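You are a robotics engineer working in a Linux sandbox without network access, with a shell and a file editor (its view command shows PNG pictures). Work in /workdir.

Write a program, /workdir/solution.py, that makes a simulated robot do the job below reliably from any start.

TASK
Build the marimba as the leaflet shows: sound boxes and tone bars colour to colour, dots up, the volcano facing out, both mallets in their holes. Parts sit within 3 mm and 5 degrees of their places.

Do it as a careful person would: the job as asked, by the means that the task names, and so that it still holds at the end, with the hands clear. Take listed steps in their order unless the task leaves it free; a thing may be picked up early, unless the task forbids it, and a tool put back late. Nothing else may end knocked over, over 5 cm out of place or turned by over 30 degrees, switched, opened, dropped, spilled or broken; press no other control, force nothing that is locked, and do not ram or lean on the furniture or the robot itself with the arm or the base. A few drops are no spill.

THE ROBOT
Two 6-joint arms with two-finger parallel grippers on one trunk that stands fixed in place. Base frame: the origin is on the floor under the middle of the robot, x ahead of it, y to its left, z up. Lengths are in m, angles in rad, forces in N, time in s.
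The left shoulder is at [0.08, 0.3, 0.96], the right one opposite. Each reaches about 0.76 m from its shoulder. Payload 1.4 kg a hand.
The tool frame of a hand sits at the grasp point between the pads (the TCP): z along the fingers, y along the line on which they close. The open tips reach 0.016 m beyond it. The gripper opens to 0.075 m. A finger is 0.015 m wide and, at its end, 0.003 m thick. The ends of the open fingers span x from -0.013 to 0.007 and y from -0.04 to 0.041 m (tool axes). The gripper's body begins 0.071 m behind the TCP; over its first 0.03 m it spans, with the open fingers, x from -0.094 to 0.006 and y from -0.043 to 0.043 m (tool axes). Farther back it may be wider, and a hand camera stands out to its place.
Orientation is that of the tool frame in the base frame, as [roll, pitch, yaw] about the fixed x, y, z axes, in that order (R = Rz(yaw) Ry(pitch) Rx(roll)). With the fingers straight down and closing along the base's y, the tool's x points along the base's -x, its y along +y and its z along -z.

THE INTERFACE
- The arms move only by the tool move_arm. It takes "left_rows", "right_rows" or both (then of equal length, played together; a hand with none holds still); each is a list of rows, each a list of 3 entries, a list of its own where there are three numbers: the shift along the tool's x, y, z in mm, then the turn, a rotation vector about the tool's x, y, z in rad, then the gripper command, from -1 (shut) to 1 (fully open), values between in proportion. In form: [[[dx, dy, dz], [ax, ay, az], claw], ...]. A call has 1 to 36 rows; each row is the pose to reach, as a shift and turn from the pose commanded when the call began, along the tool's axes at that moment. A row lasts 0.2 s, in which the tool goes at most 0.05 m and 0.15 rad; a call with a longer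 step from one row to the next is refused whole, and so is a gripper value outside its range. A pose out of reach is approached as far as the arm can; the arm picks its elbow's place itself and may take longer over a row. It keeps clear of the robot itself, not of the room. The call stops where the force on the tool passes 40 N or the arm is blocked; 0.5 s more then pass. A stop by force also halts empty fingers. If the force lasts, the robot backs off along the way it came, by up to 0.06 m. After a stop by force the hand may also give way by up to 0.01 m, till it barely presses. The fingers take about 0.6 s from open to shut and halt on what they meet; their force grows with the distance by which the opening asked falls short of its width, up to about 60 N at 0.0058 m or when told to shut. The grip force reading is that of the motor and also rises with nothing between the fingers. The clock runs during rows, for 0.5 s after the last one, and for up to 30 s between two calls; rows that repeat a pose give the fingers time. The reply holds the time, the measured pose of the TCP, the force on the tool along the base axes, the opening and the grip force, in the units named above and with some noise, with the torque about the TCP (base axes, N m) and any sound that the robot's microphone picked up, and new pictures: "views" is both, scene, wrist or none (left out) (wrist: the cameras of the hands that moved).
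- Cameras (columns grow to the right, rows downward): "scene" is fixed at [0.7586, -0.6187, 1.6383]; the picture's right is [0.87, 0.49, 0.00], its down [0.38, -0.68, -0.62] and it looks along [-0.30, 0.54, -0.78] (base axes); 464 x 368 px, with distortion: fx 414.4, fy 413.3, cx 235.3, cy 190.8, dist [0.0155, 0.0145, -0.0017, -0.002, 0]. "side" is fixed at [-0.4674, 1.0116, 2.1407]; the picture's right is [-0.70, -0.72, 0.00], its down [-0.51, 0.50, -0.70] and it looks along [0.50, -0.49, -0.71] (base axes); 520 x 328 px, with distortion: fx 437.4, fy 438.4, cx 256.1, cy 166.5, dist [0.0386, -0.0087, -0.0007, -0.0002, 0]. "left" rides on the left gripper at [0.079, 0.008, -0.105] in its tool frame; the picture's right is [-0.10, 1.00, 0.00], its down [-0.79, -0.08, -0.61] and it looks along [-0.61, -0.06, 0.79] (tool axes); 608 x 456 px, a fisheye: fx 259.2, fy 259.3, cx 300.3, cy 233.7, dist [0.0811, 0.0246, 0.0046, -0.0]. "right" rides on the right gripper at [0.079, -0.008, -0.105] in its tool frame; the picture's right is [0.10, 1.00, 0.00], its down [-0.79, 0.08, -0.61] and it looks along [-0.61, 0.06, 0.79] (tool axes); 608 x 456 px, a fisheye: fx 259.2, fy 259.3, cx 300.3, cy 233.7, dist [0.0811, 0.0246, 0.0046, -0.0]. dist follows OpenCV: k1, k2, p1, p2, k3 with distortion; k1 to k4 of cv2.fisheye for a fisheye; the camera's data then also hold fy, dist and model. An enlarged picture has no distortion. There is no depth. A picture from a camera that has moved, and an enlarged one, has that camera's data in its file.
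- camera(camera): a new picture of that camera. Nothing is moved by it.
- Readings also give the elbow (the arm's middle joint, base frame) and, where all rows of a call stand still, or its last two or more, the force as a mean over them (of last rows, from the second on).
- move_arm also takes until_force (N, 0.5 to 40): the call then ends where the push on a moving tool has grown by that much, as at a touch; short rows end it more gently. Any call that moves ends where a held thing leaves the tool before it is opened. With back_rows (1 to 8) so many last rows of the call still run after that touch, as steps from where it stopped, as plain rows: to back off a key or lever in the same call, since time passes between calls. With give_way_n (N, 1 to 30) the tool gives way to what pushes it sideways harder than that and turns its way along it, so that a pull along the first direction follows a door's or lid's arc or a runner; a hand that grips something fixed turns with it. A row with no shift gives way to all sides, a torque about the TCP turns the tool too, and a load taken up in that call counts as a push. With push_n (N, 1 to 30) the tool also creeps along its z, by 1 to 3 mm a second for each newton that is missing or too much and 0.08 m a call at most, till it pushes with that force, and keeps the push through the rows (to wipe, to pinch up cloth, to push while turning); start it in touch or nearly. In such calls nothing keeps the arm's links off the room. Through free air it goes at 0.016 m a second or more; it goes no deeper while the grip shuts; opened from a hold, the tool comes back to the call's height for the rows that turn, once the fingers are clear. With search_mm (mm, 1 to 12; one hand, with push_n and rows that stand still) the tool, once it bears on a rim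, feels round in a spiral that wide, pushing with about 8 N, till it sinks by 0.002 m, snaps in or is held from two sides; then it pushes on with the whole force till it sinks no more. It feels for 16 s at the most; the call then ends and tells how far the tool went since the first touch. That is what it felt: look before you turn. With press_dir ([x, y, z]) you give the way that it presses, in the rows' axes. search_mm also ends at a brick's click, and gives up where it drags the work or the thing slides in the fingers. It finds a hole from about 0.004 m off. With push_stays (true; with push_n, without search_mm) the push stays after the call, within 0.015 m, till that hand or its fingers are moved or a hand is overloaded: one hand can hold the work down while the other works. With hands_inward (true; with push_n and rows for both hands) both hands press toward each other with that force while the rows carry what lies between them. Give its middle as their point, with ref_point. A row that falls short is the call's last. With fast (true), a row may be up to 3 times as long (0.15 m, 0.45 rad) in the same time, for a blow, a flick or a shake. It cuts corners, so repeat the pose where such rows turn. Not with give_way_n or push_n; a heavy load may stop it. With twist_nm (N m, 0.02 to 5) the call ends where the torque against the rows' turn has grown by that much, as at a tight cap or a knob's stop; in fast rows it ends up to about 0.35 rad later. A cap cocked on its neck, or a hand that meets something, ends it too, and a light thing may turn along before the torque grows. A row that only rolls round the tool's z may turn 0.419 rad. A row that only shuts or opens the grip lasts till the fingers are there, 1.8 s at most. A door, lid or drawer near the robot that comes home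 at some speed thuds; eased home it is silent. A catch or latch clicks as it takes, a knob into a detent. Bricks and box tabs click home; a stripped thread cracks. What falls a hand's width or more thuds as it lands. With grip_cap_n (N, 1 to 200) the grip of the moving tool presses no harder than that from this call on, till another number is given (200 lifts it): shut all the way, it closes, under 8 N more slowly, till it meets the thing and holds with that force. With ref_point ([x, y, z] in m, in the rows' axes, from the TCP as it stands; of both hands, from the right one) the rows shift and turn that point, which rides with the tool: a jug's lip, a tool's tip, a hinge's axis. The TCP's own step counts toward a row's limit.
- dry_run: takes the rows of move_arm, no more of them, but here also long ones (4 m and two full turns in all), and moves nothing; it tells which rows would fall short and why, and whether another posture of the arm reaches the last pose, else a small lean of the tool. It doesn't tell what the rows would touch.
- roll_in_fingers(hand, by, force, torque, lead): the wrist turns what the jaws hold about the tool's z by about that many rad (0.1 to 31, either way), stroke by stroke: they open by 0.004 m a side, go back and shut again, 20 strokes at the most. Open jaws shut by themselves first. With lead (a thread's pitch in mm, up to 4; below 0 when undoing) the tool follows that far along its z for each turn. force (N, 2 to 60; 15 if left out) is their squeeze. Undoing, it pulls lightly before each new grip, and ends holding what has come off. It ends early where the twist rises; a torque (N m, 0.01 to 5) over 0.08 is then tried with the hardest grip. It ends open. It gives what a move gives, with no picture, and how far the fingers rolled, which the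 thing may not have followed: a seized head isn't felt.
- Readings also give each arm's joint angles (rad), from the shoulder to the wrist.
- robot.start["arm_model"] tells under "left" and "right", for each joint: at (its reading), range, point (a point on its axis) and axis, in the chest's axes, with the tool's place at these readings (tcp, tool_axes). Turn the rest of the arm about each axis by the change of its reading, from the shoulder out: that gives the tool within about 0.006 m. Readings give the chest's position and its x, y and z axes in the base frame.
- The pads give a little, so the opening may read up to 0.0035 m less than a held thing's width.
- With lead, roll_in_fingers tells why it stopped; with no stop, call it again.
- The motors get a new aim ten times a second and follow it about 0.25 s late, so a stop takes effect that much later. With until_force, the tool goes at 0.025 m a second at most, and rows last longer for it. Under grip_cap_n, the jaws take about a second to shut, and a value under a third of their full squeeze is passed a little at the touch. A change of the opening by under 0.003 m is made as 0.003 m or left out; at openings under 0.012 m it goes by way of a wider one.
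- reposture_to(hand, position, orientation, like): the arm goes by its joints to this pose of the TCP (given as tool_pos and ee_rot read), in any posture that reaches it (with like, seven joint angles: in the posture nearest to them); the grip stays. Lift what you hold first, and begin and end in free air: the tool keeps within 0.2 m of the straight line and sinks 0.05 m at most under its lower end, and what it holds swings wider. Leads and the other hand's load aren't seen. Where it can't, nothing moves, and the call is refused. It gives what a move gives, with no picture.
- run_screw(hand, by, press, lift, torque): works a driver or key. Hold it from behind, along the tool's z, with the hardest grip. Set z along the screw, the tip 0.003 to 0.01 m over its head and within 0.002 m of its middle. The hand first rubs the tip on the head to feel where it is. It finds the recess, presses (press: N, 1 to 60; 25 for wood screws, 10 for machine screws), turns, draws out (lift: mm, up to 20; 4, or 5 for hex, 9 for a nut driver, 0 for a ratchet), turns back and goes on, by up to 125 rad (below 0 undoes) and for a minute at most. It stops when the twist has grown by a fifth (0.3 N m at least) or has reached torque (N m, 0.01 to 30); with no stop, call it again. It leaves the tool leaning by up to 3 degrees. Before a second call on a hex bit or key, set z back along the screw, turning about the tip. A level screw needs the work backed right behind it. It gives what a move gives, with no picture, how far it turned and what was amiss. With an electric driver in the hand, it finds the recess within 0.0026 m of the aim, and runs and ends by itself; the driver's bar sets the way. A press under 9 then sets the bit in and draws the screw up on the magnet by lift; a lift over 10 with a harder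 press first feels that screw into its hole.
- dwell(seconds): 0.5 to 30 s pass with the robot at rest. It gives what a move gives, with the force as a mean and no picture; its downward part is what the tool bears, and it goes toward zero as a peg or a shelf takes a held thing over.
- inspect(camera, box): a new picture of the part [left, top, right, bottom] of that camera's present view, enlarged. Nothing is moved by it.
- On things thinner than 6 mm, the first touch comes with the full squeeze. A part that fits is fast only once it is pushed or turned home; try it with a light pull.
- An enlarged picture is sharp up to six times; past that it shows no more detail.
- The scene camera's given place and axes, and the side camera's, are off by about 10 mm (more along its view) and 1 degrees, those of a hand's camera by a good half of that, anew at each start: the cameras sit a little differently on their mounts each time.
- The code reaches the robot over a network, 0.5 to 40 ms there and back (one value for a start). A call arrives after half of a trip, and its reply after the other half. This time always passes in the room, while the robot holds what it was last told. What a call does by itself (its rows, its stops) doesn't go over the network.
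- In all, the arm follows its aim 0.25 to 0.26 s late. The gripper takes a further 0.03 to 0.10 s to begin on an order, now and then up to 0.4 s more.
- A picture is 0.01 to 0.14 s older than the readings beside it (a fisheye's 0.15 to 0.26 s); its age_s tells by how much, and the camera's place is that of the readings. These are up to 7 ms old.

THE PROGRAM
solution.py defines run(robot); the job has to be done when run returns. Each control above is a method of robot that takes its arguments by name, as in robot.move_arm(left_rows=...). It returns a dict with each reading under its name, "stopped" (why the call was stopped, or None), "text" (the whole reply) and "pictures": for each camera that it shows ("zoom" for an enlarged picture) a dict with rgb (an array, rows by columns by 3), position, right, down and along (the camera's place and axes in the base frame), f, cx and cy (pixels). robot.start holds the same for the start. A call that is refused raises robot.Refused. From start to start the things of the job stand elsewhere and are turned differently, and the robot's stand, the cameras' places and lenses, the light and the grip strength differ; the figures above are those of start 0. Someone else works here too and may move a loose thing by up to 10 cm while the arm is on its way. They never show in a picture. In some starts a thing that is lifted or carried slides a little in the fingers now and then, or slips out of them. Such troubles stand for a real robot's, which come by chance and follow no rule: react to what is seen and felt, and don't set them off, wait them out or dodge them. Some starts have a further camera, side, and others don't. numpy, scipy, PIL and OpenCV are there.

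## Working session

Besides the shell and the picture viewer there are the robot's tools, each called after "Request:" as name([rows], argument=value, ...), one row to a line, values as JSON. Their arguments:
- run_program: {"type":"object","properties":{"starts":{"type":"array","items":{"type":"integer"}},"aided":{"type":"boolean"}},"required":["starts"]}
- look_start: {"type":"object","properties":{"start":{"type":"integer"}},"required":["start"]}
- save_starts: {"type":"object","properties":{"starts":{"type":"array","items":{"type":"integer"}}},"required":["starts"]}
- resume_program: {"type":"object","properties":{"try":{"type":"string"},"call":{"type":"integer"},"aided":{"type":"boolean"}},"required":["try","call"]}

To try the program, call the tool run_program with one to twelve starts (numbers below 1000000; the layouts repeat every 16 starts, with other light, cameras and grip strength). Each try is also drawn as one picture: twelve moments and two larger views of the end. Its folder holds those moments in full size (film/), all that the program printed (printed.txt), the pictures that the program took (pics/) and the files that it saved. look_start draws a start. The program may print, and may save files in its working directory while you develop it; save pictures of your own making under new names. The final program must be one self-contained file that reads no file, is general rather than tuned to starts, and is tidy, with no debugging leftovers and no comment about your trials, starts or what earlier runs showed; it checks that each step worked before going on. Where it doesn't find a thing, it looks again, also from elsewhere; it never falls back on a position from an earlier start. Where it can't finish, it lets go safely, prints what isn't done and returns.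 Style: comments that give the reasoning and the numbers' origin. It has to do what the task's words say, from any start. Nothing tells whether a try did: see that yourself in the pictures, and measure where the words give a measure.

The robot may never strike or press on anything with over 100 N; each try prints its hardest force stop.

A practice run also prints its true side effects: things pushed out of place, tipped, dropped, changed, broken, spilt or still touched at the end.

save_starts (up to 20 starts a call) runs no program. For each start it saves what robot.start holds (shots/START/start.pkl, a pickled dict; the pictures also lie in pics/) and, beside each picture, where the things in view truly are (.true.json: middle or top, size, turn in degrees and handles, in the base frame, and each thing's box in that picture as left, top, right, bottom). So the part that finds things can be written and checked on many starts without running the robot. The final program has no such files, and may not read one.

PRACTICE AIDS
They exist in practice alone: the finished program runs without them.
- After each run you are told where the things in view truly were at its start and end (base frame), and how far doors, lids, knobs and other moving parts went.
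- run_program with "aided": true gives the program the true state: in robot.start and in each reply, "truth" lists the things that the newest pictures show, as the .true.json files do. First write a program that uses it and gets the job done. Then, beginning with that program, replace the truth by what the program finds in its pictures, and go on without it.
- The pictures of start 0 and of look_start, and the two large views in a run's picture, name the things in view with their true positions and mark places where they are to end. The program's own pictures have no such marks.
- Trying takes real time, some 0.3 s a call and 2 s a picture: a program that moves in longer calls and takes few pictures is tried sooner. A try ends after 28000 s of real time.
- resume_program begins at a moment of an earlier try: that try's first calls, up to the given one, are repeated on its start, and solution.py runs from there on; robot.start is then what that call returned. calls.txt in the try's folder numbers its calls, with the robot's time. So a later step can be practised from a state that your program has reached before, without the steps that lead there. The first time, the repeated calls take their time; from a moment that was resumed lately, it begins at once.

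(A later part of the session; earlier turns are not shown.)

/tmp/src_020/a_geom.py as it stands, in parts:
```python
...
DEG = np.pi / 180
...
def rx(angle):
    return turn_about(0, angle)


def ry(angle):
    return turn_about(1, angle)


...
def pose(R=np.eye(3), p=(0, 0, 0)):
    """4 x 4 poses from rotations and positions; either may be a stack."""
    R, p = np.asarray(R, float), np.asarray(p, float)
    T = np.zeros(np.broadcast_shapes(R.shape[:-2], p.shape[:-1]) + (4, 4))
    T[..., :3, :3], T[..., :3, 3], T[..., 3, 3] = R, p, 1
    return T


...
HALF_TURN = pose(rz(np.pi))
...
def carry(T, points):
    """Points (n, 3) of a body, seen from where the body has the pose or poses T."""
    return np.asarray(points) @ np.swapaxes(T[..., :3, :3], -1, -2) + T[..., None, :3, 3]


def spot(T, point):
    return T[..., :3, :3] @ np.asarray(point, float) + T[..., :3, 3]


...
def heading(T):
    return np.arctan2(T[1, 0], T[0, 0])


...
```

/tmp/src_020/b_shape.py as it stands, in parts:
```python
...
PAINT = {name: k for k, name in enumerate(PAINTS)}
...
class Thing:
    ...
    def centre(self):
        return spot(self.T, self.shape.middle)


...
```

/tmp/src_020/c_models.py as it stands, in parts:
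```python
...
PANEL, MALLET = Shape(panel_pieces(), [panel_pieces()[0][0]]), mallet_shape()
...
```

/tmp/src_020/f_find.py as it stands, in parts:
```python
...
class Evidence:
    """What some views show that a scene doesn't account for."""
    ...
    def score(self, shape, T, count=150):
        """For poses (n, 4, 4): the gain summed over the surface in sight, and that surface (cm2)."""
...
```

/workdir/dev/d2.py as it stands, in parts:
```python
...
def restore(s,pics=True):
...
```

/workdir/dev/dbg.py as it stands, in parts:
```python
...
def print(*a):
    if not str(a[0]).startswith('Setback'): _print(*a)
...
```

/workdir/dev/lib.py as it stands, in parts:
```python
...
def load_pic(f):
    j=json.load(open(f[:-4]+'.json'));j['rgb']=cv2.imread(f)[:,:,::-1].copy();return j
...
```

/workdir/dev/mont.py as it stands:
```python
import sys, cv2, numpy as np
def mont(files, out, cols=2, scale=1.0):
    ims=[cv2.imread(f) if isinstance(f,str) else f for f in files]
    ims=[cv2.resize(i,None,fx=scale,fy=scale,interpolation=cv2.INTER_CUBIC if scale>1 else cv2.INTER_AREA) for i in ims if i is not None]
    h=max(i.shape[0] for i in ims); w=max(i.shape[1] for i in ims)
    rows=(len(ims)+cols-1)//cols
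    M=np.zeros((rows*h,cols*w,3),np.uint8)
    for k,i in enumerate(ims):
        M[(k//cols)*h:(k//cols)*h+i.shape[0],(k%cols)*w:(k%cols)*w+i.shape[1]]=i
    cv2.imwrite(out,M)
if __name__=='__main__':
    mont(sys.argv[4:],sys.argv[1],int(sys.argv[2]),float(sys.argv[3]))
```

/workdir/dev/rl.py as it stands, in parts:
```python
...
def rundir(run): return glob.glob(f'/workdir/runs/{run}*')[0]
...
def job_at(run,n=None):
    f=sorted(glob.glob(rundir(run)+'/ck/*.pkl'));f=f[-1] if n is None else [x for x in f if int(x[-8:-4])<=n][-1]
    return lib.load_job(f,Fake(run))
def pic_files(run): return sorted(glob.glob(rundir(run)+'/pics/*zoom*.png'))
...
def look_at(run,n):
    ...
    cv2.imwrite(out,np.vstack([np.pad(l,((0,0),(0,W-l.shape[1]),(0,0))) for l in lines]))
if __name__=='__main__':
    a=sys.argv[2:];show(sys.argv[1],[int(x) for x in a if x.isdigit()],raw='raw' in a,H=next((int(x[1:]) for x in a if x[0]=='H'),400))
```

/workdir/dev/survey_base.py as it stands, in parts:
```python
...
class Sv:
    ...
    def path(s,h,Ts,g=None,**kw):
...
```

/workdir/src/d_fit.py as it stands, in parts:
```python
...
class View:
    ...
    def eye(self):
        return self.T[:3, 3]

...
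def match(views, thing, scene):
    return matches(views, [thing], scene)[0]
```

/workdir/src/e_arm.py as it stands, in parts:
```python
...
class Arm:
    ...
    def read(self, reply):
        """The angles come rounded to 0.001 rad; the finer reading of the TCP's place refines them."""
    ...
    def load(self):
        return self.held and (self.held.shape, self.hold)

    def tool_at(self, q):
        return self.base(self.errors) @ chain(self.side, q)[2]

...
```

View /workdir/v/s.png

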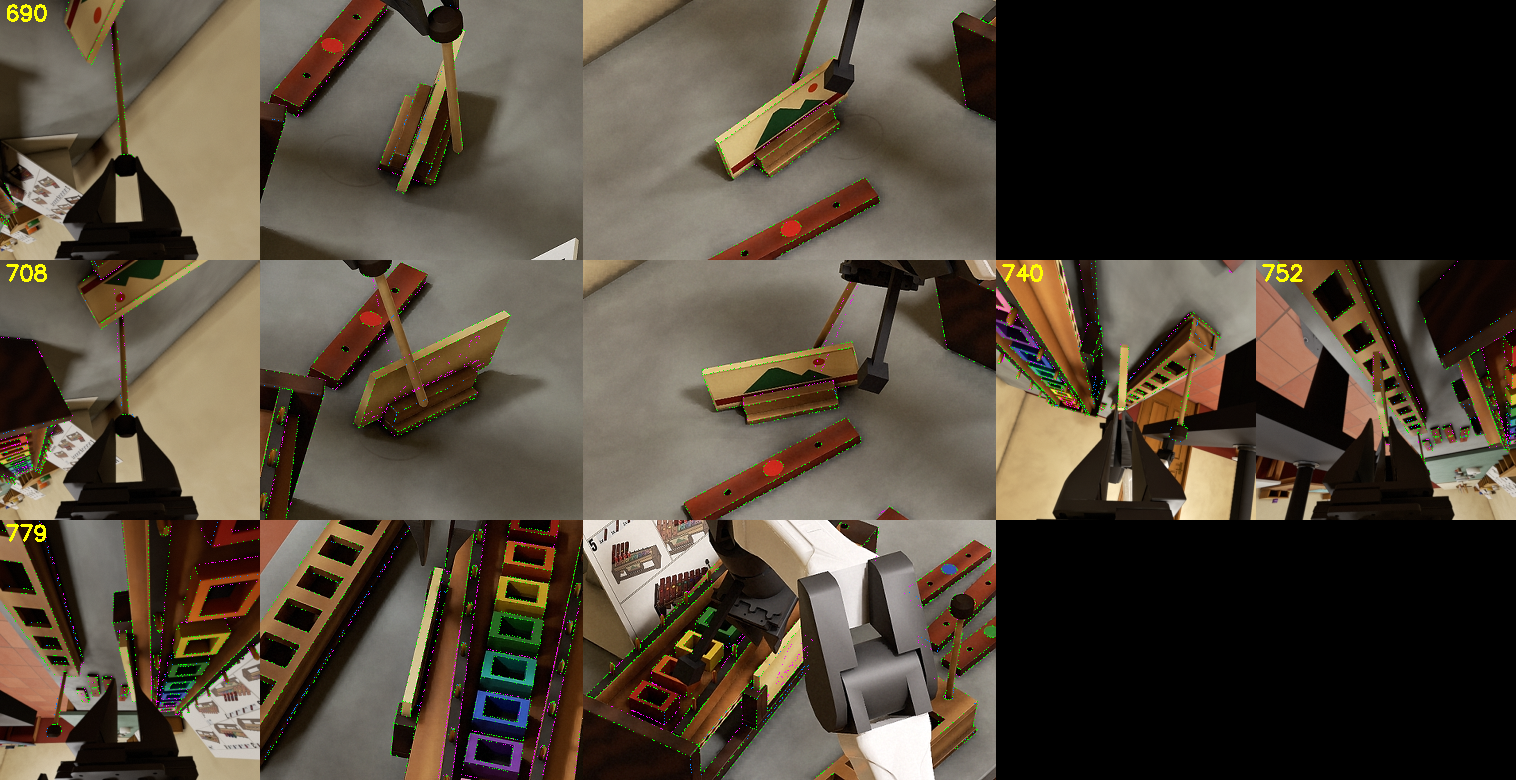

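```bash
cd /workdir/dev; export OMP_NUM_THREADS=1; cat > pw.py <<'EOF'
"panel heading over the checkpoints, and colour evidence for front/back in every look"
from rl import *
for run in sys.argv[1:]:
    last=None;out=[]
    for f in sorted(glob.glob(rundir(run)+'/ck/*.pkl')):
        d=pickle.load(open(f,'rb'))
        if 'panel' in d['things']:
            T=d['things']['panel'][0];s=f"{heading(T)/DEG:.0f}/{T[2,2]:.1f}"
            if s!=last: out.append(f"{d['n']}:{s}");last=s
    print(run,' '.join(out[:12]))
EOF
python pw.py 021_start48 021_start61 020_start46 021_start54 021_start49 021_start53 021_start57; grep -n 'part ' ../runs/021_start48/log.txt ../runs/021_start61/log.txt ../runs/020_start46/log.txt ../runs/021_start54/log.txt | grep -i 'panel\|stand' | cut -c1-150; cat ../src/d_fit.py | sed -n 1,120p
```

```text
021_start48 50:91/1.0 708:57/1.0 734:58/1.0 748:-75/1.0 760:-111/1.0 779:-77/1.0 1280:-89/1.0 1400:-86/1.0 1412:-87/1.0
021_start61 50:88/1.0 513:89/1.0 521:88/1.0 672:85/1.0 702:69/1.0 720:44/1.0 740:-86/0.7 751:-128/0.8 778:-84/1.0
020_start46 54:91/1.0 251:92/1.0 351:91/1.0 546:92/1.0 568:-78/1.0
021_start54 52:96/1.0 536:102/1.0 555:118/1.0 564:117/1.0 577:95/0.2 604:-99/1.0
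021_start49 50:-101/1.0 98:-100/1.0 579:-111/1.0 887:-104/1.0 905:-105/1.0 1053:-104/1.0 1080:-105/1.0 1166:-104/1.0 1181:-105/1.0
021_start53 57:-52/1.0 86:-51/1.0 121:-52/1.0 322:-51/1.0 708:-103/1.0
021_start57 50:-68/1.0 770:-108/1.0
# ======================================================================================
# Pictures, and fitting shapes to the edges in them
# ======================================================================================

# Shadows and gloss change lightness far more than hue, so lightness counts less in an edge.
LAB_WEIGHTS = np.array([0.6, 1.0, 1.0], np.float32)


def to_lab(rgb):
    return cv2.cvtColor(np.asarray(rgb, np.float32) / 255, cv2.COLOR_RGB2Lab) * LAB_WEIGHTS


def round_off(rgb):
    """How the cameras bend bright values toward white."""
    return rgb * 1.03 / (1 + (rgb / 255) ** 3.6) ** (1 / 3.6)


PAINT_LAB = to_lab(round_off(np.array([list(PAINTS.values())])))[0]


def colour_codes(rgb):
    """A cell number for each colour: fine in hue and saturation, coarse in lightness."""
    red, green, blue = np.moveaxis(np.asarray(rgb, np.float32), -1, 0)
    total = red + green + blue + 30
    cells = [(red - green) / total * 56 + 24, (green - blue) / total * 56 + 30, np.log(total / 30) * 4.9]
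    return np.ravel_multi_index([cell.astype(int) for cell in cells], CODE_CELLS, "clip").astype(np.uint16)


def colour_odds():
    """For each colour code and paint, the log of how much likelier the colour is on that paint than
    on any. Paints are tried under many lights: dim light is warm, having bounced off wood, and
    gloss adds white. A twentieth of all pixels are taken to show something else altogether."""
    rng, count = np.random.default_rng(0), 60000
    dimming = rng.normal(-0.05, 0.17, (count, 1)) + rng.exponential(0.45, (count, 1)) * (rng.random((count, 1)) < 0.64)
    warmth = np.maximum(dimming, 0) * rng.random((count, 1)) + rng.normal(0, 0.04, (count, 1))
    light = np.exp(-dimming - warmth * [-0.17, 0.19, 0.8] + rng.normal(0, 0.012, (count, 3)))
    gloss = rng.exponential(np.where(rng.random((count, 1)) < 0.34, 47, 5))
    vividness, noise = rng.normal(1, 0.055, (count, 1)), rng.normal(0, 1.2, (count, 3)) - rng.exponential(6, (count, 1))
    shares = []
    for paint in PAINTS.values():
        rgb = round_off(np.hypot(paint * light, gloss * np.exp(-dimming / 2)))
        rgb = rgb * vividness + rgb.mean(1, keepdims=True) * (1 - vividness) + noise
        cells = np.bincount(colour_codes(np.maximum(rgb, 0)), minlength=np.prod(CODE_CELLS)).reshape(CODE_CELLS)
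        shares.append(gaussian_filter(cells / count, 0.6).ravel())
    shares = np.transpose(shares)
    odds = np.log(0.95 * shares / (shares.mean(1, keepdims=True) + 2e-6) + 0.05)
    odds[:, PAINT["unknown"]] = 0.5
    return odds.astype(np.float32)


CODE_CELLS = (64, 56, 17)
ODDS = colour_odds()


class View:
    """An enlarged (so undistorted) picture with its camera's pose T: x right, y down, z along."""

    CELL = 4        # pixels to a cell of the chart

    def __init__(self, picture, camera="", postures=None, gains=(1, 1, 1)):
        self.raw, self.f, self.camera, self.postures = picture["rgb"], picture["f"], camera, postures
        self.centre = np.array([picture["cx"], picture["cy"]], float)
        self.size = np.array(self.raw.shape[1::-1])
        self.T, self.layers = camera_pose(picture), {}
        self.riders, self.others = [], []           # the robot's links: those that carry the camera, and the rest
        self.balance(gains)

    def balance(self, gains):
        rgb = cv2.GaussianBlur(np.minimum(self.raw * np.float32(gains), 255), (0, 0), 0.7)
        self.lab, self.codes = to_lab(rgb), colour_codes(rgb)

    @property
    def eye(self):
        return self.T[:3, 3]

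    def project(self, points):
        """Pixels and depths of points in the base frame."""
        local = (points - self.eye) @ self.T[:3, :3]
        return local[..., :2] / np.maximum(local[..., 2:], 1e-3) * self.f + self.centre, local[..., 2]

    def rays(self, pixels):
        flat = (pixels - self.centre) / self.f
        return unit(np.concatenate([flat, np.ones_like(flat[..., :1])], -1)) @ self.T[:3, :3].T

    def holds(self, pixels, border=3):
        return ((pixels > border) & (pixels < self.size - 1 - border)).all(-1)

    def slope(self, level):
        """Colour gradients of the picture at 1 / 2**level of its size."""
        small = self.lab
        for _ in range(level):
            small = cv2.pyrDown(small)
        return [cv2.Sobel(small, -1, dx, 1 - dx, scale=1 / 8) for dx in (1, 0)]

    def chart(self, scene):
        """The distance and the paint that a scene puts in each cell of the picture."""
        columns, rows = (np.arange(0, side, self.CELL) + (self.CELL - 1) / 2 for side in self.size)
        depth, paint = np.full((len(rows), len(columns)), 9.0), np.full((len(rows), len(columns)), PAINT["unknown"])
        for thing in scene + self.riders + self.others:
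            seen_as = inv(self.T) @ thing.T
            if thing not in self.layers or np.abs(self.layers[thing][0] - seen_as).max() > 0.002:
                outline, ahead = self.project(carry(thing.T, thing.shape.hull))
                low, high = (outline.min(0), outline.max(0)) if ahead.min() > 0.01 else ((0, 0), self.size * (ahead.max() > 0))
                window = tuple(slice(*np.searchsorted(axis, (low[k], high[k]))) for k, axis in ((1, rows), (0, columns)))
                pixels = np.stack(np.meshgrid(columns[window[1]], rows[window[0]]), -1)
                far, _, colour, _ = trace(self.eye, self.rays(pixels.reshape(-1, 2)), [thing])
                self.layers[thing] = seen_as, window, far.astype(np.float32), colour.astype(np.uint8)
            _, window, far, colour = self.layers[thing]
            nearer = far.reshape(depth[window].shape) < depth[window]
            depth[window][nearer], paint[window][nearer] = far[nearer.ravel()], colour[nearer.ravel()]
        return depth, paint


def camera_pose(picture):
    axes = np.array([picture["right"], picture["down"], picture["along"]]).T
    return pose(rexp(rlog(axes)), picture["position"])


def lookup(image, pixels, smooth=True):
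    """Values of an image at an array (n, m, 2) of pixels."""
```

```bash
cd /workdir/dev; export OMP_NUM_THREADS=1; grep -n "HALF_TURN =" ../src/*; sed -n '/^class Shape/,/^class Thing/p' ../src/b_shape.py | head -90; cat > px.py <<'EOF'
from d2 import *
ims=[]
for s in map(int,sys.argv[1:]):
    w,views=restore(s);p=w['panel'];sc=[t for t in w.scene if t is not p];ev=Evidence(views,sc);T0=p.T;out=[]
    for T in (T0,T0@HALF_TURN):
        p.T=T;tot,seen=ev.score(PANEL,T[None],600)[:,0];out.append(f'{heading(T)/DEG:.0f}: tot {tot:.0f} seen {seen:.0f} match {np.round(match(views,p,w.scene),2)}')
    p.T=T0;print(s,p.centre.round(2),out,flush=True)
EOF
python px.py 0 6 13 14 1 5
```

```text
../src/a_geom.py:58:HALF_TURN = pose(rz(np.pi))
class Shape:
    """pieces: (corners in mm, paint[, "round" or "mute"]). Of a round piece only the outline
    and the sharp rims show as edges; a mute piece hides things but its edges aren't sought.
    blocks: the coarser six-sided solids that moves keep clear of; the pieces if left out."""

    def __init__(self, pieces, blocks=None):
        self.corners = [np.asarray(piece[0], float) * MM for piece in pieces]
        self.paints = np.array([PAINT[piece[1]] for piece in pieces])
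        planes = [self.faces(corners) for corners in self.corners]
        most = max(map(len, planes))
        padded = np.array([np.vstack([p, np.tile(p[0], (most - len(p), 1))]) for p in planes], np.float32)
        self.normals, self.offsets = padded[..., :3].copy(), padded[..., 3].copy()
        self.centres = np.array([(c.min(0) + c.max(0)) / 2 for c in self.corners], np.float32)
        self.radii = np.array([norm(c - m).max() for c, m in zip(self.corners, self.centres)], np.float32)
        everything = np.vstack(self.corners)
        self.low, self.high = everything.min(0), everything.max(0)
        self.middle, self.radius = (self.low + self.high) / 2, norm(self.high - self.low) / 2
        self.hull = everything[ConvexHull(everything).vertices]
        self.sample_edges(planes, [piece[2] if len(piece) > 2 else "" for piece in pieces])
        self.sample_skin()
        self.blocks = np.array([c for c in self.corners if len(c) == 8]) if blocks is None else np.array(blocks) * MM
        # The outward normals of the long sides that the shape can lie on: those that its middle is over.
        around = self.faces(self.blocks.reshape(-1, 3))
        heights = -around[:, :3] @ self.middle - around[:, 3]
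        below = self.middle + heights[:, None] * around[:, :3]
        self.sides = around[((below @ around[:, :3].T + around[:, 3]).max(1) < 1e-6) & (heights < 0.03), :3]

    @staticmethod
    def faces(corners):
        found = []
        for plane in ConvexHull(corners).equations:
            if not any(np.abs(plane - other).max() < 1e-5 for other in found):
                found.append(plane)
        return np.array(found)

    def sample_edges(self, planes, styles):
        rows = []
        for k, (corners, faces, style) in enumerate(zip(self.corners, planes, styles)):
            if style == "mute":
                continue
            on = np.abs(corners @ faces[:, :3].T + faces[:, 3]) < 1e-6
            for i, j in zip(*np.nonzero(np.triu(on.astype(int) @ on.T >= 2, 1))):
                first, second = faces[on[i] & on[j], :3][:2]
                length = norm(corners[j] - corners[i])
                count = int(round(length / EDGE_STEP + 0.1))
                soft = style == "round" and first @ second > 0.68
                for share in (np.arange(count) + 0.5) / max(count, 1):
                    rows.append([*(corners[i] + share * (corners[j] - corners[i])),
                                 *(corners[j] - corners[i]) / length, *first, *second, soft, k, i, j, share])
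        rows = np.array(rows).reshape(-1, 17)
        outside = rows[:, :3] + 0.2 * MM * unit(rows[:, 6:9] + rows[:, 9:12])
        rows = rows[self.depth_inside(outside) < 0]
        # In random order, so that any leading share of the samples is spread over all the edges.
        rows = rows[np.random.default_rng(0).permutation(len(rows))]
        self.edge_points, self.edge_ways = rows[:, :3], rows[:, 3:6]
        self.edge_faces, self.edge_soft = rows[:, 6:12].reshape(-1, 2, 3), rows[:, 12] > 0
        self.edge_source = rows[:, 13:]

    def sample_skin(self, count=4000):
        """Points spread evenly over the outside, in random order, with their normals and paints."""
        hulls = [ConvexHull(corners) for corners in self.corners]
        triangles = np.vstack([hull.points[hull.simplices] for hull in hulls])
        normals = np.vstack([hull.equations[:, :3] for hull in hulls])
        paints = np.repeat(self.paints, [len(hull.simplices) for hull in hulls])
        areas = norm(np.cross(triangles[:, 1] - triangles[:, 0], triangles[:, 2] - triangles[:, 0])) / 2
        rng = np.random.default_rng(0)
        chosen = rng.choice(len(areas), count, p=areas / areas.sum())
        points = np.einsum("nk,nkc->nc", rng.dirichlet([1, 1, 1], count), triangles[chosen])
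        bare = self.depth_inside(points + 0.03 * MM * normals[chosen]) < 0
        self.skin, self.skin_normals, self.skin_paints = points[bare], normals[chosen[bare]], paints[chosen[bare]]
        self.area = areas.sum() * bare.mean()

    def depth_inside(self, points):
        """How deep each point lies in the shape; below zero outside."""
        return np.max([-(points @ n.T + d).max(1) for n, d in zip(self.normals, self.offsets)], 0)

    def cast(self, origin, rays):
        """For the unit rays that hit: their index, the distance, the piece and the face's normal."""
        origin, rays = origin.astype(np.float32), rays.astype(np.float32)
        towards = self.centres - origin
        along = rays @ towards.T
        ray, piece = np.nonzero((along ** 2 > (towards ** 2).sum(1) - self.radii ** 2) & (along > -self.radii))
        slope = np.einsum("pkc,pc->pk", self.normals[piece], rays[ray])
        slope[np.abs(slope) < 1e-9] = 1e-9
        reach = -(self.normals @ origin + self.offsets)[piece] / slope
        entries = np.where(slope < 0, reach, -np.inf)
        face, entry = entries.argmax(1), entries.max(1)
        hits = np.nonzero((entry < np.where(slope > 0, reach, np.inf).min(1)) & (entry > 0))[0]
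        hits = hits[np.argsort(entry[hits])]
        hits = hits[np.unique(ray[hits], return_index=True)[1]]
0 [0.74 0.41 0.78] ['-89: tot 864 seen 214 match [  0.93 917.  ]', '91: tot 822 seen 227 match [  0.9 319. ]']
6 [0.68 0.33 0.78] ['-84: tot 1266 seen 323 match [   0.86 1395.  ]', '96: tot 1248 seen 340 match [  0.82 530.  ]']
13 [0.68 0.38 0.78] ['89: tot 919 seen 256 match [  0.85 399.  ]', '-91: tot 912 seen 243 match [   0.88 1079.  ]']
14 [0.51 0.39 0.78] ['91: tot 1128 seen 306 match [  0.77 486.  ]', '-89: tot 1040 seen 292 match [   0.81 1194.  ]']
1 [0.54 0.31 0.78] ['-100: tot 896 seen 279 match [   0.78 1116.  ]', '80: tot 919 seen 291 match [  0.67 647.  ]']
5 [0.56 0.41 0.78] ['128: tot 533 seen 166 match [  0.81 273.  ]', '-52: tot 529 seen 159 match [  0.76 725.  ]']
```

```bash
cd /workdir/dev; export OMP_NUM_THREADS=1; grep -n "^PAINTS" -A12 ../src/b_shape.py | head -20; cat > py.py <<'EOF'
from rl import *
TURNS=np.array([np.eye(4),HALF_TURN,pose(rx(np.pi)),pose(ry(np.pi))])
def votes(ev,T):
    patch=PANEL.skin_paints==PAINT['pine'];pts=carry(T,PANEL.skin[patch]).T;nor=T[:3,:3]@PANEL.skin_normals[patch].T;tot=np.zeros(3)
    for ch in ev.charts:
        r=[ev.read(ch,pts,PAINT[p],nor) for p in ('pine','cream','wood','robot','dark','table')];b=np.argmax([x[1] for x in r],0);w=r[0][2]
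        tot+=[w@(b==0),w@((b==1)|(b==2)),w@(b>2)]
    return tot/patch.sum()
if __name__=='__main__':
  for run in sys.argv[1:]:
    if run.isdigit():
        w,views=restore(int(run));p=w['panel'];ev=Evidence(views,[t for t in w.scene if t is not p]);print(run,f'{heading(p.T)/DEG:.0f}',[np.round(votes(ev,p.T@X),1).tolist() for X in TURNS]);continue
    L=open(rundir(run)+'/log.txt').read().splitlines();a=next(i for i,l in enumerate(L) if 'DO | panel' in l);b=next(i for i,l in enumerate(L) if 'put panel' in l)
    ns=[int(l[1:].split()[0]) for l in L[a:b] if ' look ' in l and 'panel' in l];out=[]
    for n in ns:
        things,views=look_at(run,n);p=things['panel'];ev=Evidence(views,[t for t in things.values() if t is not p])
        out.append('/'.join(f'{v[0]-v[1]:.1f}'.replace('-0.0','0').replace('0.0','0') for v in (votes(ev,p.T@X) for X in TURNS)))
    print(run,' '.join(o for o in out if o!='0/0/0/0'),flush=True)
EOF
(python py.py 0 1 2 3 4 5 6 7 8 9 10 11 12 13 14 15 > /tmp/a.txt &  python py.py 021_start48 021_start61 021_start54 021_start49 021_start51 021_start53 021_start57 021_start63; wait; cat /tmp/a.txt)
```

```text
7:PAINTS = {
8-    "red": (245, 50, 41), "orange": (307, 144, 55), "yellow": (289, 244, 74), "green": (74, 182, 83),
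9-    "teal": (56, 190, 195), "blue": (59, 91, 216), "purple": (124, 66, 188), "pink": (311, 145, 212),
10-    "wood": (178, 120, 68), "dark": (57, 35, 25), "felt": (49, 43, 37), "brass": (130, 75, 22),
11-    "bar": (134, 59, 39), "hole": (24, 9, 7), "cream": (239, 208, 141), "stick": (211, 160, 96),
12-    "head": (65, 49, 39), "robot": (58, 54, 52), "table": (150, 150, 148), "paper": (273, 273, 290),
13-    "pine": (29, 64, 32), "maroon": (110, 20, 14), "unknown": (150, 130, 110),
14-}
15-PAINT = {name: k for k, name in enumerate(PAINTS)}
16-COLOURS = list(PAINTS)[:8]
17-EDGE_STEP = 1.5 * MM
18-
19-
021_start48 0/-0.1/-0.1/0 -0.2/-0.1/-0.1/-0.2 -0.2/0/0/-0.2 -0.3/0/0/-0.3
021_start61 -0.9/0/0/-0.9 -0.9/0/0/-0.9 -0.9/0/0/-0.9 -1.1/0/0/-1.1 -1.1/0/0/-1.1 -1.1/0/0/-1.1 -1.1/0/0/-1.1
021_start54 -0.8/0/0/-0.8 -0.8/0/0/-0.8 -0.8/0/0/-0.8 -1.2/0.1/0/-1.1 -1.1/0.1/0/-1.1 -1.2/0/-0.1/-1.1 -1.2/0/0/-1.2
021_start49 0/-0.1/-0.1/0 0/-0.1/-0.1/0 0/-0.4/-0.4/0 0/-0.4/-0.4/0 0/-0.1/-0.2/0
021_start51 0.3/-0.1/-0.1/0.1 0.3/-0.1/-0.1/0.2 0.3/0/0/0.1 0.3/-0.1/-0.2/0.1
021_start53 0.3/0/0/0.2 0.3/0/0/0.2 0.3/0/0/0.2 0.4/0/0/0.2
021_start57 0.3/0/0/0.1 0.2/0/0/0.1 0.3/0/0/0.1 0.3/0/0/0.1
021_start63 0/-0.3/-0.3/0 0/-0.3/-0.3/0 0/0/-0.1/0 0/0/0/-0.1
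0 -89 [[2.0, 0.3, 0.0], [0.0, 0.0, 0.0], [0.0, 0.0, 0.0], [1.4, 0.7, 0.0]]
1 -100 [[1.3, 0.5, 0.1], [0.0, 0.2, 0.0], [0.0, 0.2, 0.0], [1.1, 0.9, 0.1]]
2 90 [[0.0, 0.1, 0.0], [1.6, 0.6, 0.1], [1.3, 0.9, 0.0], [0.0, 0.1, 0.0]]
3 -112 [[0.5, 0.2, 0.0], [0.0, 0.4, 0.0], [0.0, 0.5, 0.0], [0.3, 0.4, 0.0]]
4 -60 [[0.7, 0.2, 0.0], [0.0, 0.3, 0.0], [0.0, 0.4, 0.0], [0.5, 0.5, 0.1]]
5 128 [[0.0, 0.0, 0.0], [0.9, 0.2, 0.2], [0.7, 0.4, 0.2], [0.0, 0.0, 0.0]]
6 -84 [[2.3, 0.5, 0.1], [0.0, 0.1, 0.0], [0.0, 0.2, 0.0], [1.7, 1.1, 0.1]]
7 -95 [[1.4, 0.4, 0.0], [0.0, 0.5, 0.0], [0.0, 0.5, 0.0], [1.0, 0.7, 0.1]]
8 86 [[0.0, 0.0, 0.0], [1.0, 0.3, 0.1], [0.8, 0.6, 0.0], [0.0, 0.0, 0.0]]
9 -67 [[1.8, 0.6, 0.1], [0.0, 0.3, 0.0], [0.0, 0.3, 0.0], [1.4, 1.0, 0.1]]
10 -70 [[1.6, 0.5, 0.0], [0.0, 0.3, 0.0], [0.0, 0.3, 0.0], [1.1, 0.9, 0.0]]
11 -61 [[1.2, 0.3, 0.0], [0.0, 0.2, 0.0], [0.0, 0.2, 0.0], [0.9, 0.6, 0.1]]
12 65 [[0.0, 0.2, 0.0], [1.1, 0.5, 0.0], [0.9, 0.8, 0.0], [0.0, 0.2, 0.0]]
13 89 [[0.0, 0.1, 0.0], [1.7, 0.4, 0.1], [1.3, 0.8, 0.0], [0.0, 0.1, 0.0]]
14 91 [[0.0, 0.0, 0.0], [1.8, 0.6, 0.1], [1.3, 1.0, 0.1], [0.0, 0.1, 0.0]]
15 -118 [[1.0, 0.2, 0.1], [0.0, 0.2, 0.1], [0.0, 0.2, 0.1], [0.8, 0.5, 0.1]]
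```

```bash
cd /workdir; cat runs/019*/log.txt runs/020*/log.txt runs/021*/log.txt | grep '\] part ' | awk '{g=""; for(i=1;i<=NF;i++) if($i ~ /^-?[0-9]+\.[0-9][0-9]$/){g=$i; m=$(i+1); break}; if(g>0 && m>0.42 && g<1.3) print $5,$6,$7,g,m,$(i+2),$(i+3),$(i+4),$(i+5)}' | head -40; grep -n 'mallet\|SETBACK' runs/021_start48/log.txt | grep -v ' look \|doubt\|search' | sed -n 1,40p | cut -c1-130
```

```text
4 first mallet 0.60 0.44 [392.7 -89.9 820.8] 
8 first mallet 0.60 0.44 [392.7 -89.9 820.8] 
2 first mallet 1.14 0.45 [592.6 -43.8 810.8] 
2 second mallet 1.14 0.45 [592.6 -43.8 810.8] 
4 first mallet 1.14 0.45 [592.6 -43.8 810.8] 
4 second mallet 1.14 0.45 [592.6 -43.8 810.8] 
8 first mallet 1.14 0.45 [592.6 -43.8 810.8] 
8 second mallet 0.67 0.50 [584.9 -75.3 819.9] 
2 second mallet 0.07 0.65 [ 375.4 -111.5 845.5]
4 second mallet 0.80 0.71 [ 625.5 -137.8 818.7]
2 second mallet 0.64 0.58 [ 632.4 -136.5 821.8]
2 second mallet 0.62 0.49 [ 628.7 -124.1 852.1]
2 second mallet 0.92 0.52 [ 624. -119.5 844.3]
4 second mallet 0.92 0.52 [ 624. -119.5 844.3]
331:[552 t935 r1765] reached second mallet miss 0.5 room 5.0 open 37 off(tool) [0.2 0.1 0.4] q [-0.12, -0.2, 2.32, 0.34, 1.49, -0.
422:[683 t1156 r2172] reached second mallet miss 1.2 room 5.0 open 37 off(tool) [-1.3 -0.3 -0.2] q [-0.02, 1.33, 0.8, 0.99, 2.26, 
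445:[711 t1191 r2233] SETBACK the left arm was stopped: stopped in row 15 (left hand): the held thing left the tool; the commanded
451:[724 t1217 r2263] part 2 second mallet 0.07 0.65 [ 375.4 -111.5  845.5]
452:[724 t1217 r2263] reviewed ['second mallet'] near missing []
722:[1154 t1866 r3371] nudged first mallet went [-0.2 -0.  -0.1] 0deg planned [-23.8   8.2   0.2] 14deg
723:[1154 t1866 r3371] SETBACK the first mallet hardly moved
728:[1165 t1893 r3413] part 2 second mallet 0.93 0.41 [359.   25.4 773.5]
729:[1165 t1893 r3414] part 4 second mallet 0.93 0.41 [359.   25.4 773.5]
730:[1165 t1893 r3415] part 8 second mallet 0.93 0.41 [359.   25.4 773.5]
731:[1165 t1893 r3416] part 16 second mallet 2.14 0.35 [512.7  25.7 831.9]
732:[1165 t1893 r3416] reviewed ['second mallet'] near missing ['second mallet']
758:[1213 t1966 r3544] part 2 second mallet -0.09 0.15 [528.8 -43.6 823.5]
759:[1213 t1966 r3545] part 4 second mallet 0.80 0.71 [ 625.5 -137.8  818.7]
760:[1213 t1966 r3546] reviewed ['second mallet'] everywhere missing []
766:[1220 t1981 r3566] reached first mallet miss 0.9 room 5.0 open 37 off(tool) [ 0.6 -0.   0.5] q [0.55, -0.2, 2.59, -0.28, 1.59,
784:[1248 t2011 r3651] put first mallet [-1.  -0.6  0.4] 1.0deg
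790:[1248 t2011 r3686] SETBACK the second mallet can't be reached
795:[1257 t2063 r3748] part 2 second mallet 0.64 0.58 [ 632.4 -136.5  821.8]
796:[1257 t2063 r3748] reviewed ['second mallet'] near missing []
823:[1289 t2140 r3967] part 2 second mallet 0.62 0.49 [ 628.7 -124.1  852.1]
824:[1289 t2140 r3967] part 4 second mallet 1.68 0.05 [565.2  -0.3 828. ]
825:[1289 t2140 r3968] part 8 second mallet 1.68 0.05 [565.2  -0.3 828. ]
826:[1289 t2140 r3969] part 16 second mallet 1.41 0.23 [562.   43.4 823.8]
827:[1289 t2140 r3969] reviewed ['second mallet'] near missing ['second mallet']
854:[1337 t2210 r4064] part 2 second mallet 0.92 0.52 [ 624.  -119.5  844.3]
855:[1337 t2210 r4065] part 4 second mallet 0.92 0.52 [ 624.  -119.5  844.3]
856:[1337 t2210 r4065] reviewed ['second mallet'] everywhere missing []
873:[1358 t2266 r4200] SETBACK the frame hardly moved
882:[1370 t2289 r4232] part 2 second mallet 0.86 0.39 [ 668.7 -185.5  808.5]
883:[1370 t2289 r4232] part 4 second mallet 0.93 0.16 [ 681.1 -192.4  825.6]
884:[1370 t2289 r4232] part 8 second mallet 1.87 0.14 [697.6 -73.4 813.5]
885:[1370 t2289 r4233] part 16 second mallet 2.22 0.55 [566.8  63.  826.6]
886:[1370 t2289 r4233] reviewed ['second mallet'] near missing []
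922:[1412 t2389 r4497] part 2 second mallet 1.27 0.20 [741.1   0.4 818. ]
923:[1412 t2389 r4498] part 4 second mallet 0.46 0.20 [383.3 297.4 763.3]
924:[1412 t2389 r4498] part 8 second mallet 1.27 0.20 [741.1   0.4 818. ]
925:[1412 t2389 r4499] part 16 second mallet 1.52 0.47 [568.  135.7 815.3]
926:[1412 t2389 r4499] reviewed ['second mallet'] near missing []
945:[1435 t2426 r4560] SETBACK the second mallet isn't where it should be
```

```bash
cd /workdir/dev; export OMP_NUM_THREADS=1; ls ../runs/021_start48 ../runs/021_start48/film | tr '\n' ' '; grep -n '^\[11[6-9][0-9]\|^\[120' ../runs/021_start48/log.txt | wc -l; python - <<'EOF'
from rl import *
fs=[f for f in pic_files('021_start48')]
import json
# the first fixed-camera tiles of the all-over review
calls=open(rundir('021_start48')+'/calls.txt').read().splitlines();print([c[:60] for c in calls[1164:1176]])
sel=[f for f in fs if 1165<=int(os.path.basename(f).split('_')[0])<=1185];print([os.path.basename(f) for f in sel])
EOF
```

```text
../runs/021_start48: calls.txt ck film film.png log.txt looks moves.pkl pics printed.txt solution.py  ../runs/021_start48/film: 00_0s.png 01_64s.png 02_150s.png 03_219s.png 04_348s.png 05_567s.png 06_870s.png 07_1151s.png 08_1421s.png 09_1661s.png 10_2052s.png 11_2427s.png 34
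['1165 1892.8 s inspect', '1166 1900.2 s move_arm', '1167 1900.2 s inspect', '1168 1900.2 s inspect', '1169 1900.3 s inspect', '1170 1900.3 s inspect', '1171 1900.3 s inspect', '1172 1900.4 s inspect', '1173 1900.4 s inspect', '1174 1900.4 s inspect', '1175 1900.4 s inspect', '1176 1900.5 s inspect']
['1167_zoom.png', '1169_zoom.png', '1171_zoom.png', '1173_zoom.png', '1180_zoom.png', '1182_zoom.png', '1184_zoom.png', '1185_zoom.png']
```

```bash
cd /workdir/runs/021_start48; python ../../dev/mont.py /workdir/v/s.png 4 0.62 pics/1167_zoom.png pics/1169_zoom.png pics/1171_zoom.png pics/1173_zoom.png film/08_1421s.png film/11_2427s.png; python -c "
import cv2;print(cv2.imread('/workdir/v/s.png').shape)"
```

```text
(754, 1588, 3)
```

View /workdir/v/s.png

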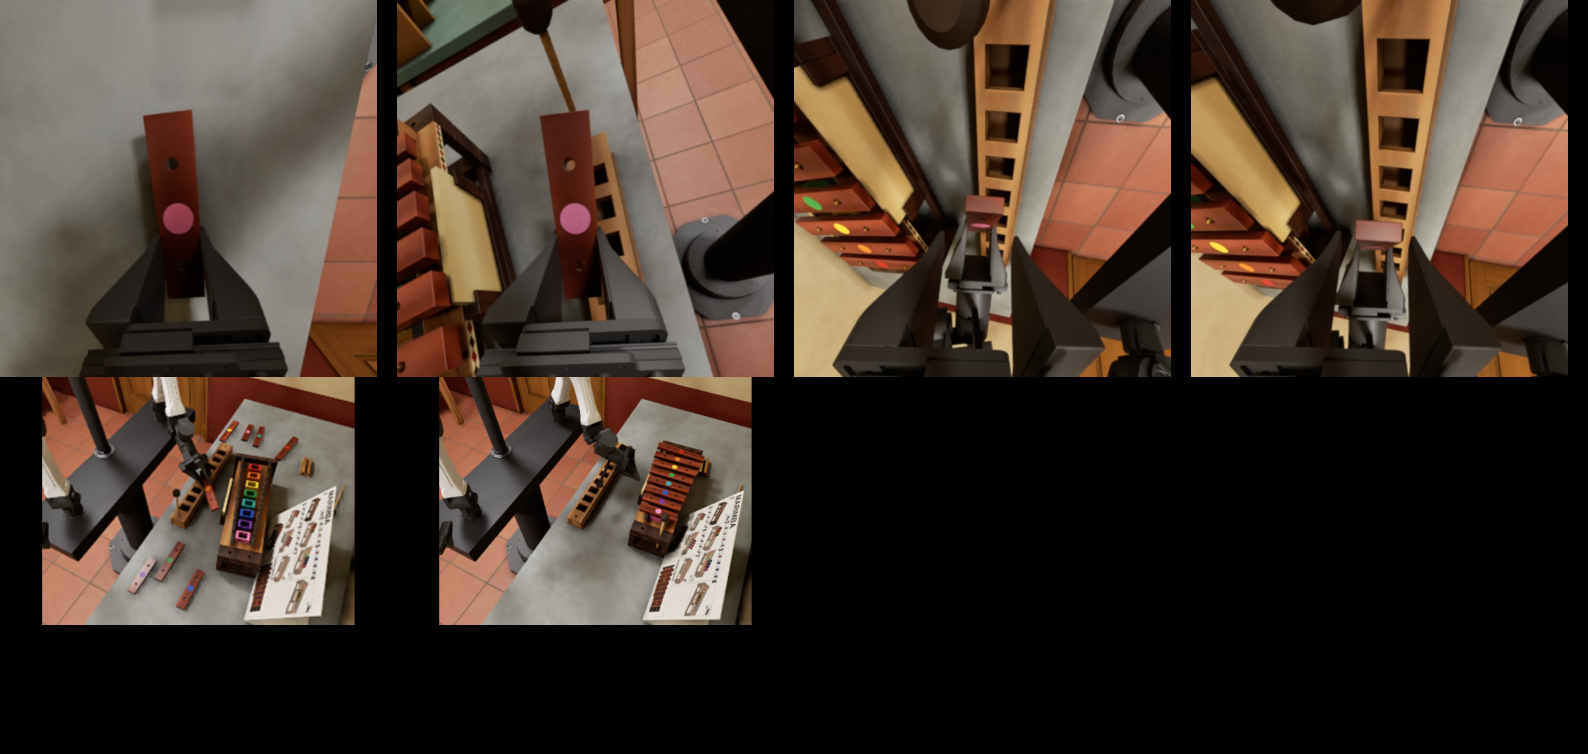

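```bash
cd /workdir/runs/021_start48; cat printed.txt | tail -5 | cut -c1-400; python - <<'EOF'
import glob,cv2,json,numpy as np,os
fs=sorted(glob.glob('pics/*zoom*.png'),key=lambda f:int(os.path.basename(f).split('_')[0]))
# pictures by the fixed cameras, with their numbers
out=[]
for f in fs:
    j=json.load(open(f[:-4]+'.json'));
    if j['position'][2]>2: out.append((int(os.path.basename(f).split('_')[0]),round(j['f'] if 'f' in j else j['fx'])))
print([o for o in out if o[1]<1900][:60])
EOF
sed -n '706,714p' calls.txt | cut -c1-100; python - <<'EOF'
import sys;sys.path.insert(0,'/workdir/dev')
from rl import *
M=pickle.load(open('moves.pkl','rb'));job=job_at('021_start48',708);arm=job.world.arms['left']
for m in M:
    if 708<=m[0]<=712 and m[1]==arm.side: print(m[0],m[7],len(m[4]),'from',arm.tool_at(m[2])[:3,3],'to',arm.tool_at(m[5])[:3,3],'mallet',spot(arm.tool_at(m[5])@arm.hold,MALLET.middle))
EOF
```

```text
CAPPED, seated 18
1435 calls, real 4560s, in robot 3699s, cpu 652s, 497MB
[]
706 1183.8 s inspect
707 1183.8 s inspect
708 1183.8 s inspect
709 1188.9 s move_arm
710 1189.6 s reposture_to
711 1191.3 s move_arm
712 1192.2 s move_arm
713 1196.6 s move_arm
714 1196.6 s inspect
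710 follow 24 from [0.61 0.34 0.94] to [0.59 0.43 0.87] mallet [0.59 0.5  0.81]
711 follow 5 from [0.59 0.43 0.87] to [0.6  0.42 0.89] mallet [0.6  0.48 0.83]
712 grip 2 from [0.6  0.42 0.89] to [0.6  0.42 0.89] mallet [0.6  0.48 0.82]
```

```bash
cd /workdir/dev; export OMP_NUM_THREADS=1; python - <<'EOF'
from rl import *
run='021_start48';fs=sorted(pic_files(run),key=lambda f:int(os.path.basename(f).split('_')[0]));out=[]
for f in fs:
    p=load_pic(f) if 0 else json.load(open(f[:-4]+'.json')) if 'json' in globals() else __import__('json').load(open(f[:-4]+'.json'))
    if p['position'][2]>2: out.append((f,p.get('f',0)))
wide=[f for f,x in out if x<2000];print([os.path.basename(f)[:-9] for f in wide])
ims=[cv2.imread(f) for f in wide[-7:]];H=330;ims=[cv2.resize(i,None,fx=H/len(i),fy=H/len(i),interpolation=cv2.INTER_AREA)[:H] for i in ims[-4:]]
cv2.imwrite('/workdir/v/s.png',np.hstack(ims))
EOF
```

```text
[]Traceback (most recent call last):
  File "<stdin>", line 8, in <module>
    return _nx.concatenate(arrs, 1, dtype=dtype, casting=casting)
           ~~~~~~~~~~~~~~~^^^^^^^^^^^^^^^^^^^^^^^^^^^^^^^^^^^^^^^
ValueError: need at least one array to concatenate
```

View /workdir/v/s.png

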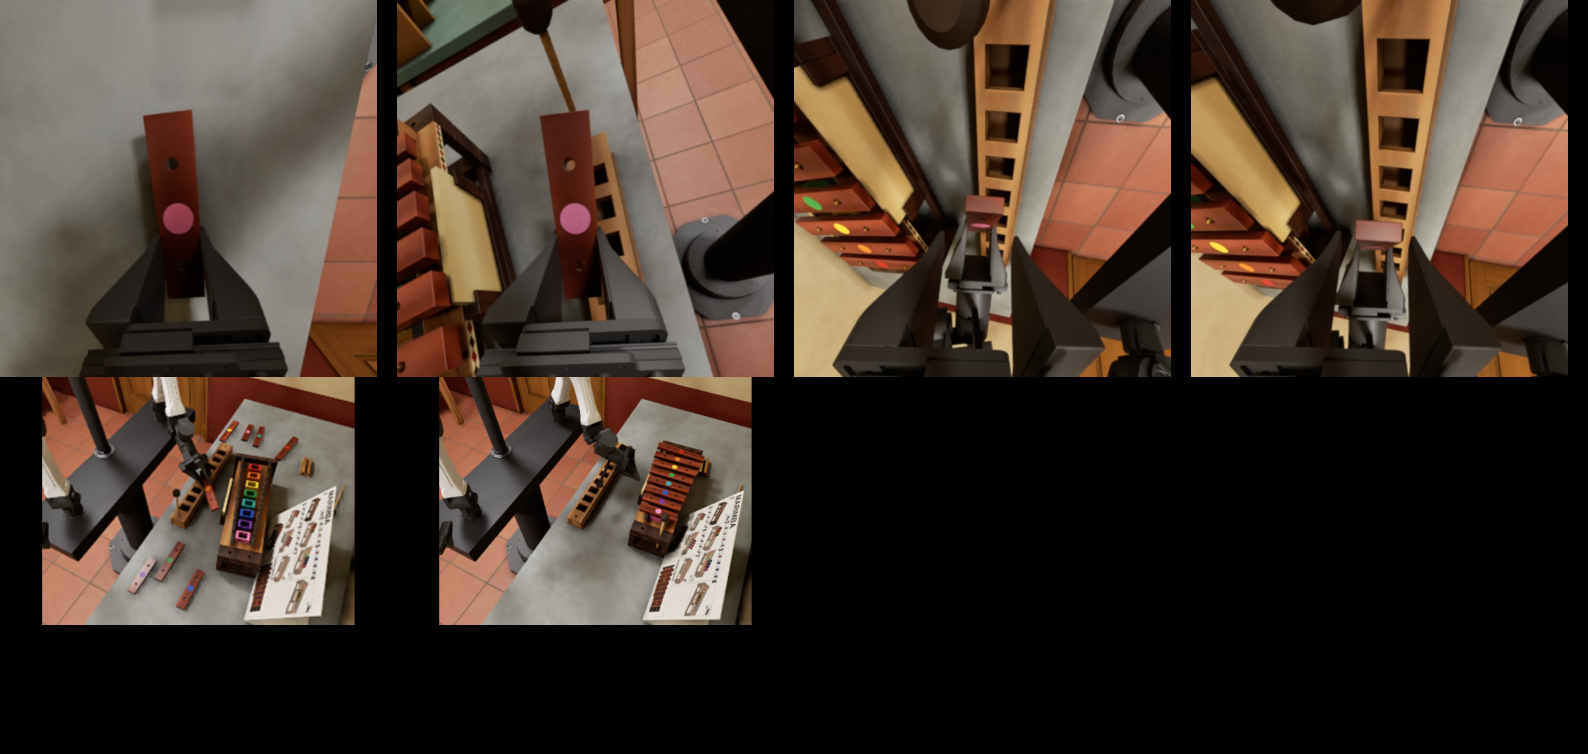

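```bash
cd /workdir/dev; export OMP_NUM_THREADS=1; python - <<'EOF'
from rl import *
import json
run='021_start48';fs=sorted(pic_files(run),key=lambda f:int(os.path.basename(f).split('_')[0]))
things,views=look_at(run,719)
for i,f in enumerate(fs):
    if cv2.imread(f)[::40,::40].sum()==views[0].raw[::40,::40].sum(): break
sel=fs[i-2:i+3];print([os.path.basename(f) for f in sel])
ims=[cv2.imread(f) for f in sel]+[cv2.imread(rundir(run)+'/film/08_1421s.png')];H=420;ims=[cv2.resize(i,None,fx=H/len(i),fy=H/len(i),interpolation=cv2.INTER_AREA)[:H] for i in ims]
r=[np.hstack(ims[:3]),np.hstack(ims[3:])];W=max(x.shape[1] for x in r)
cv2.imwrite('/workdir/v/s.png',np.vstack([np.pad(x,((0,0),(0,W-x.shape[1]),(0,0))) for x in r]))
EOF
```

```text
['766_zoom.png', '768_zoom.png', '770_zoom.png', '776_zoom.png', '779_zoom.png']
```

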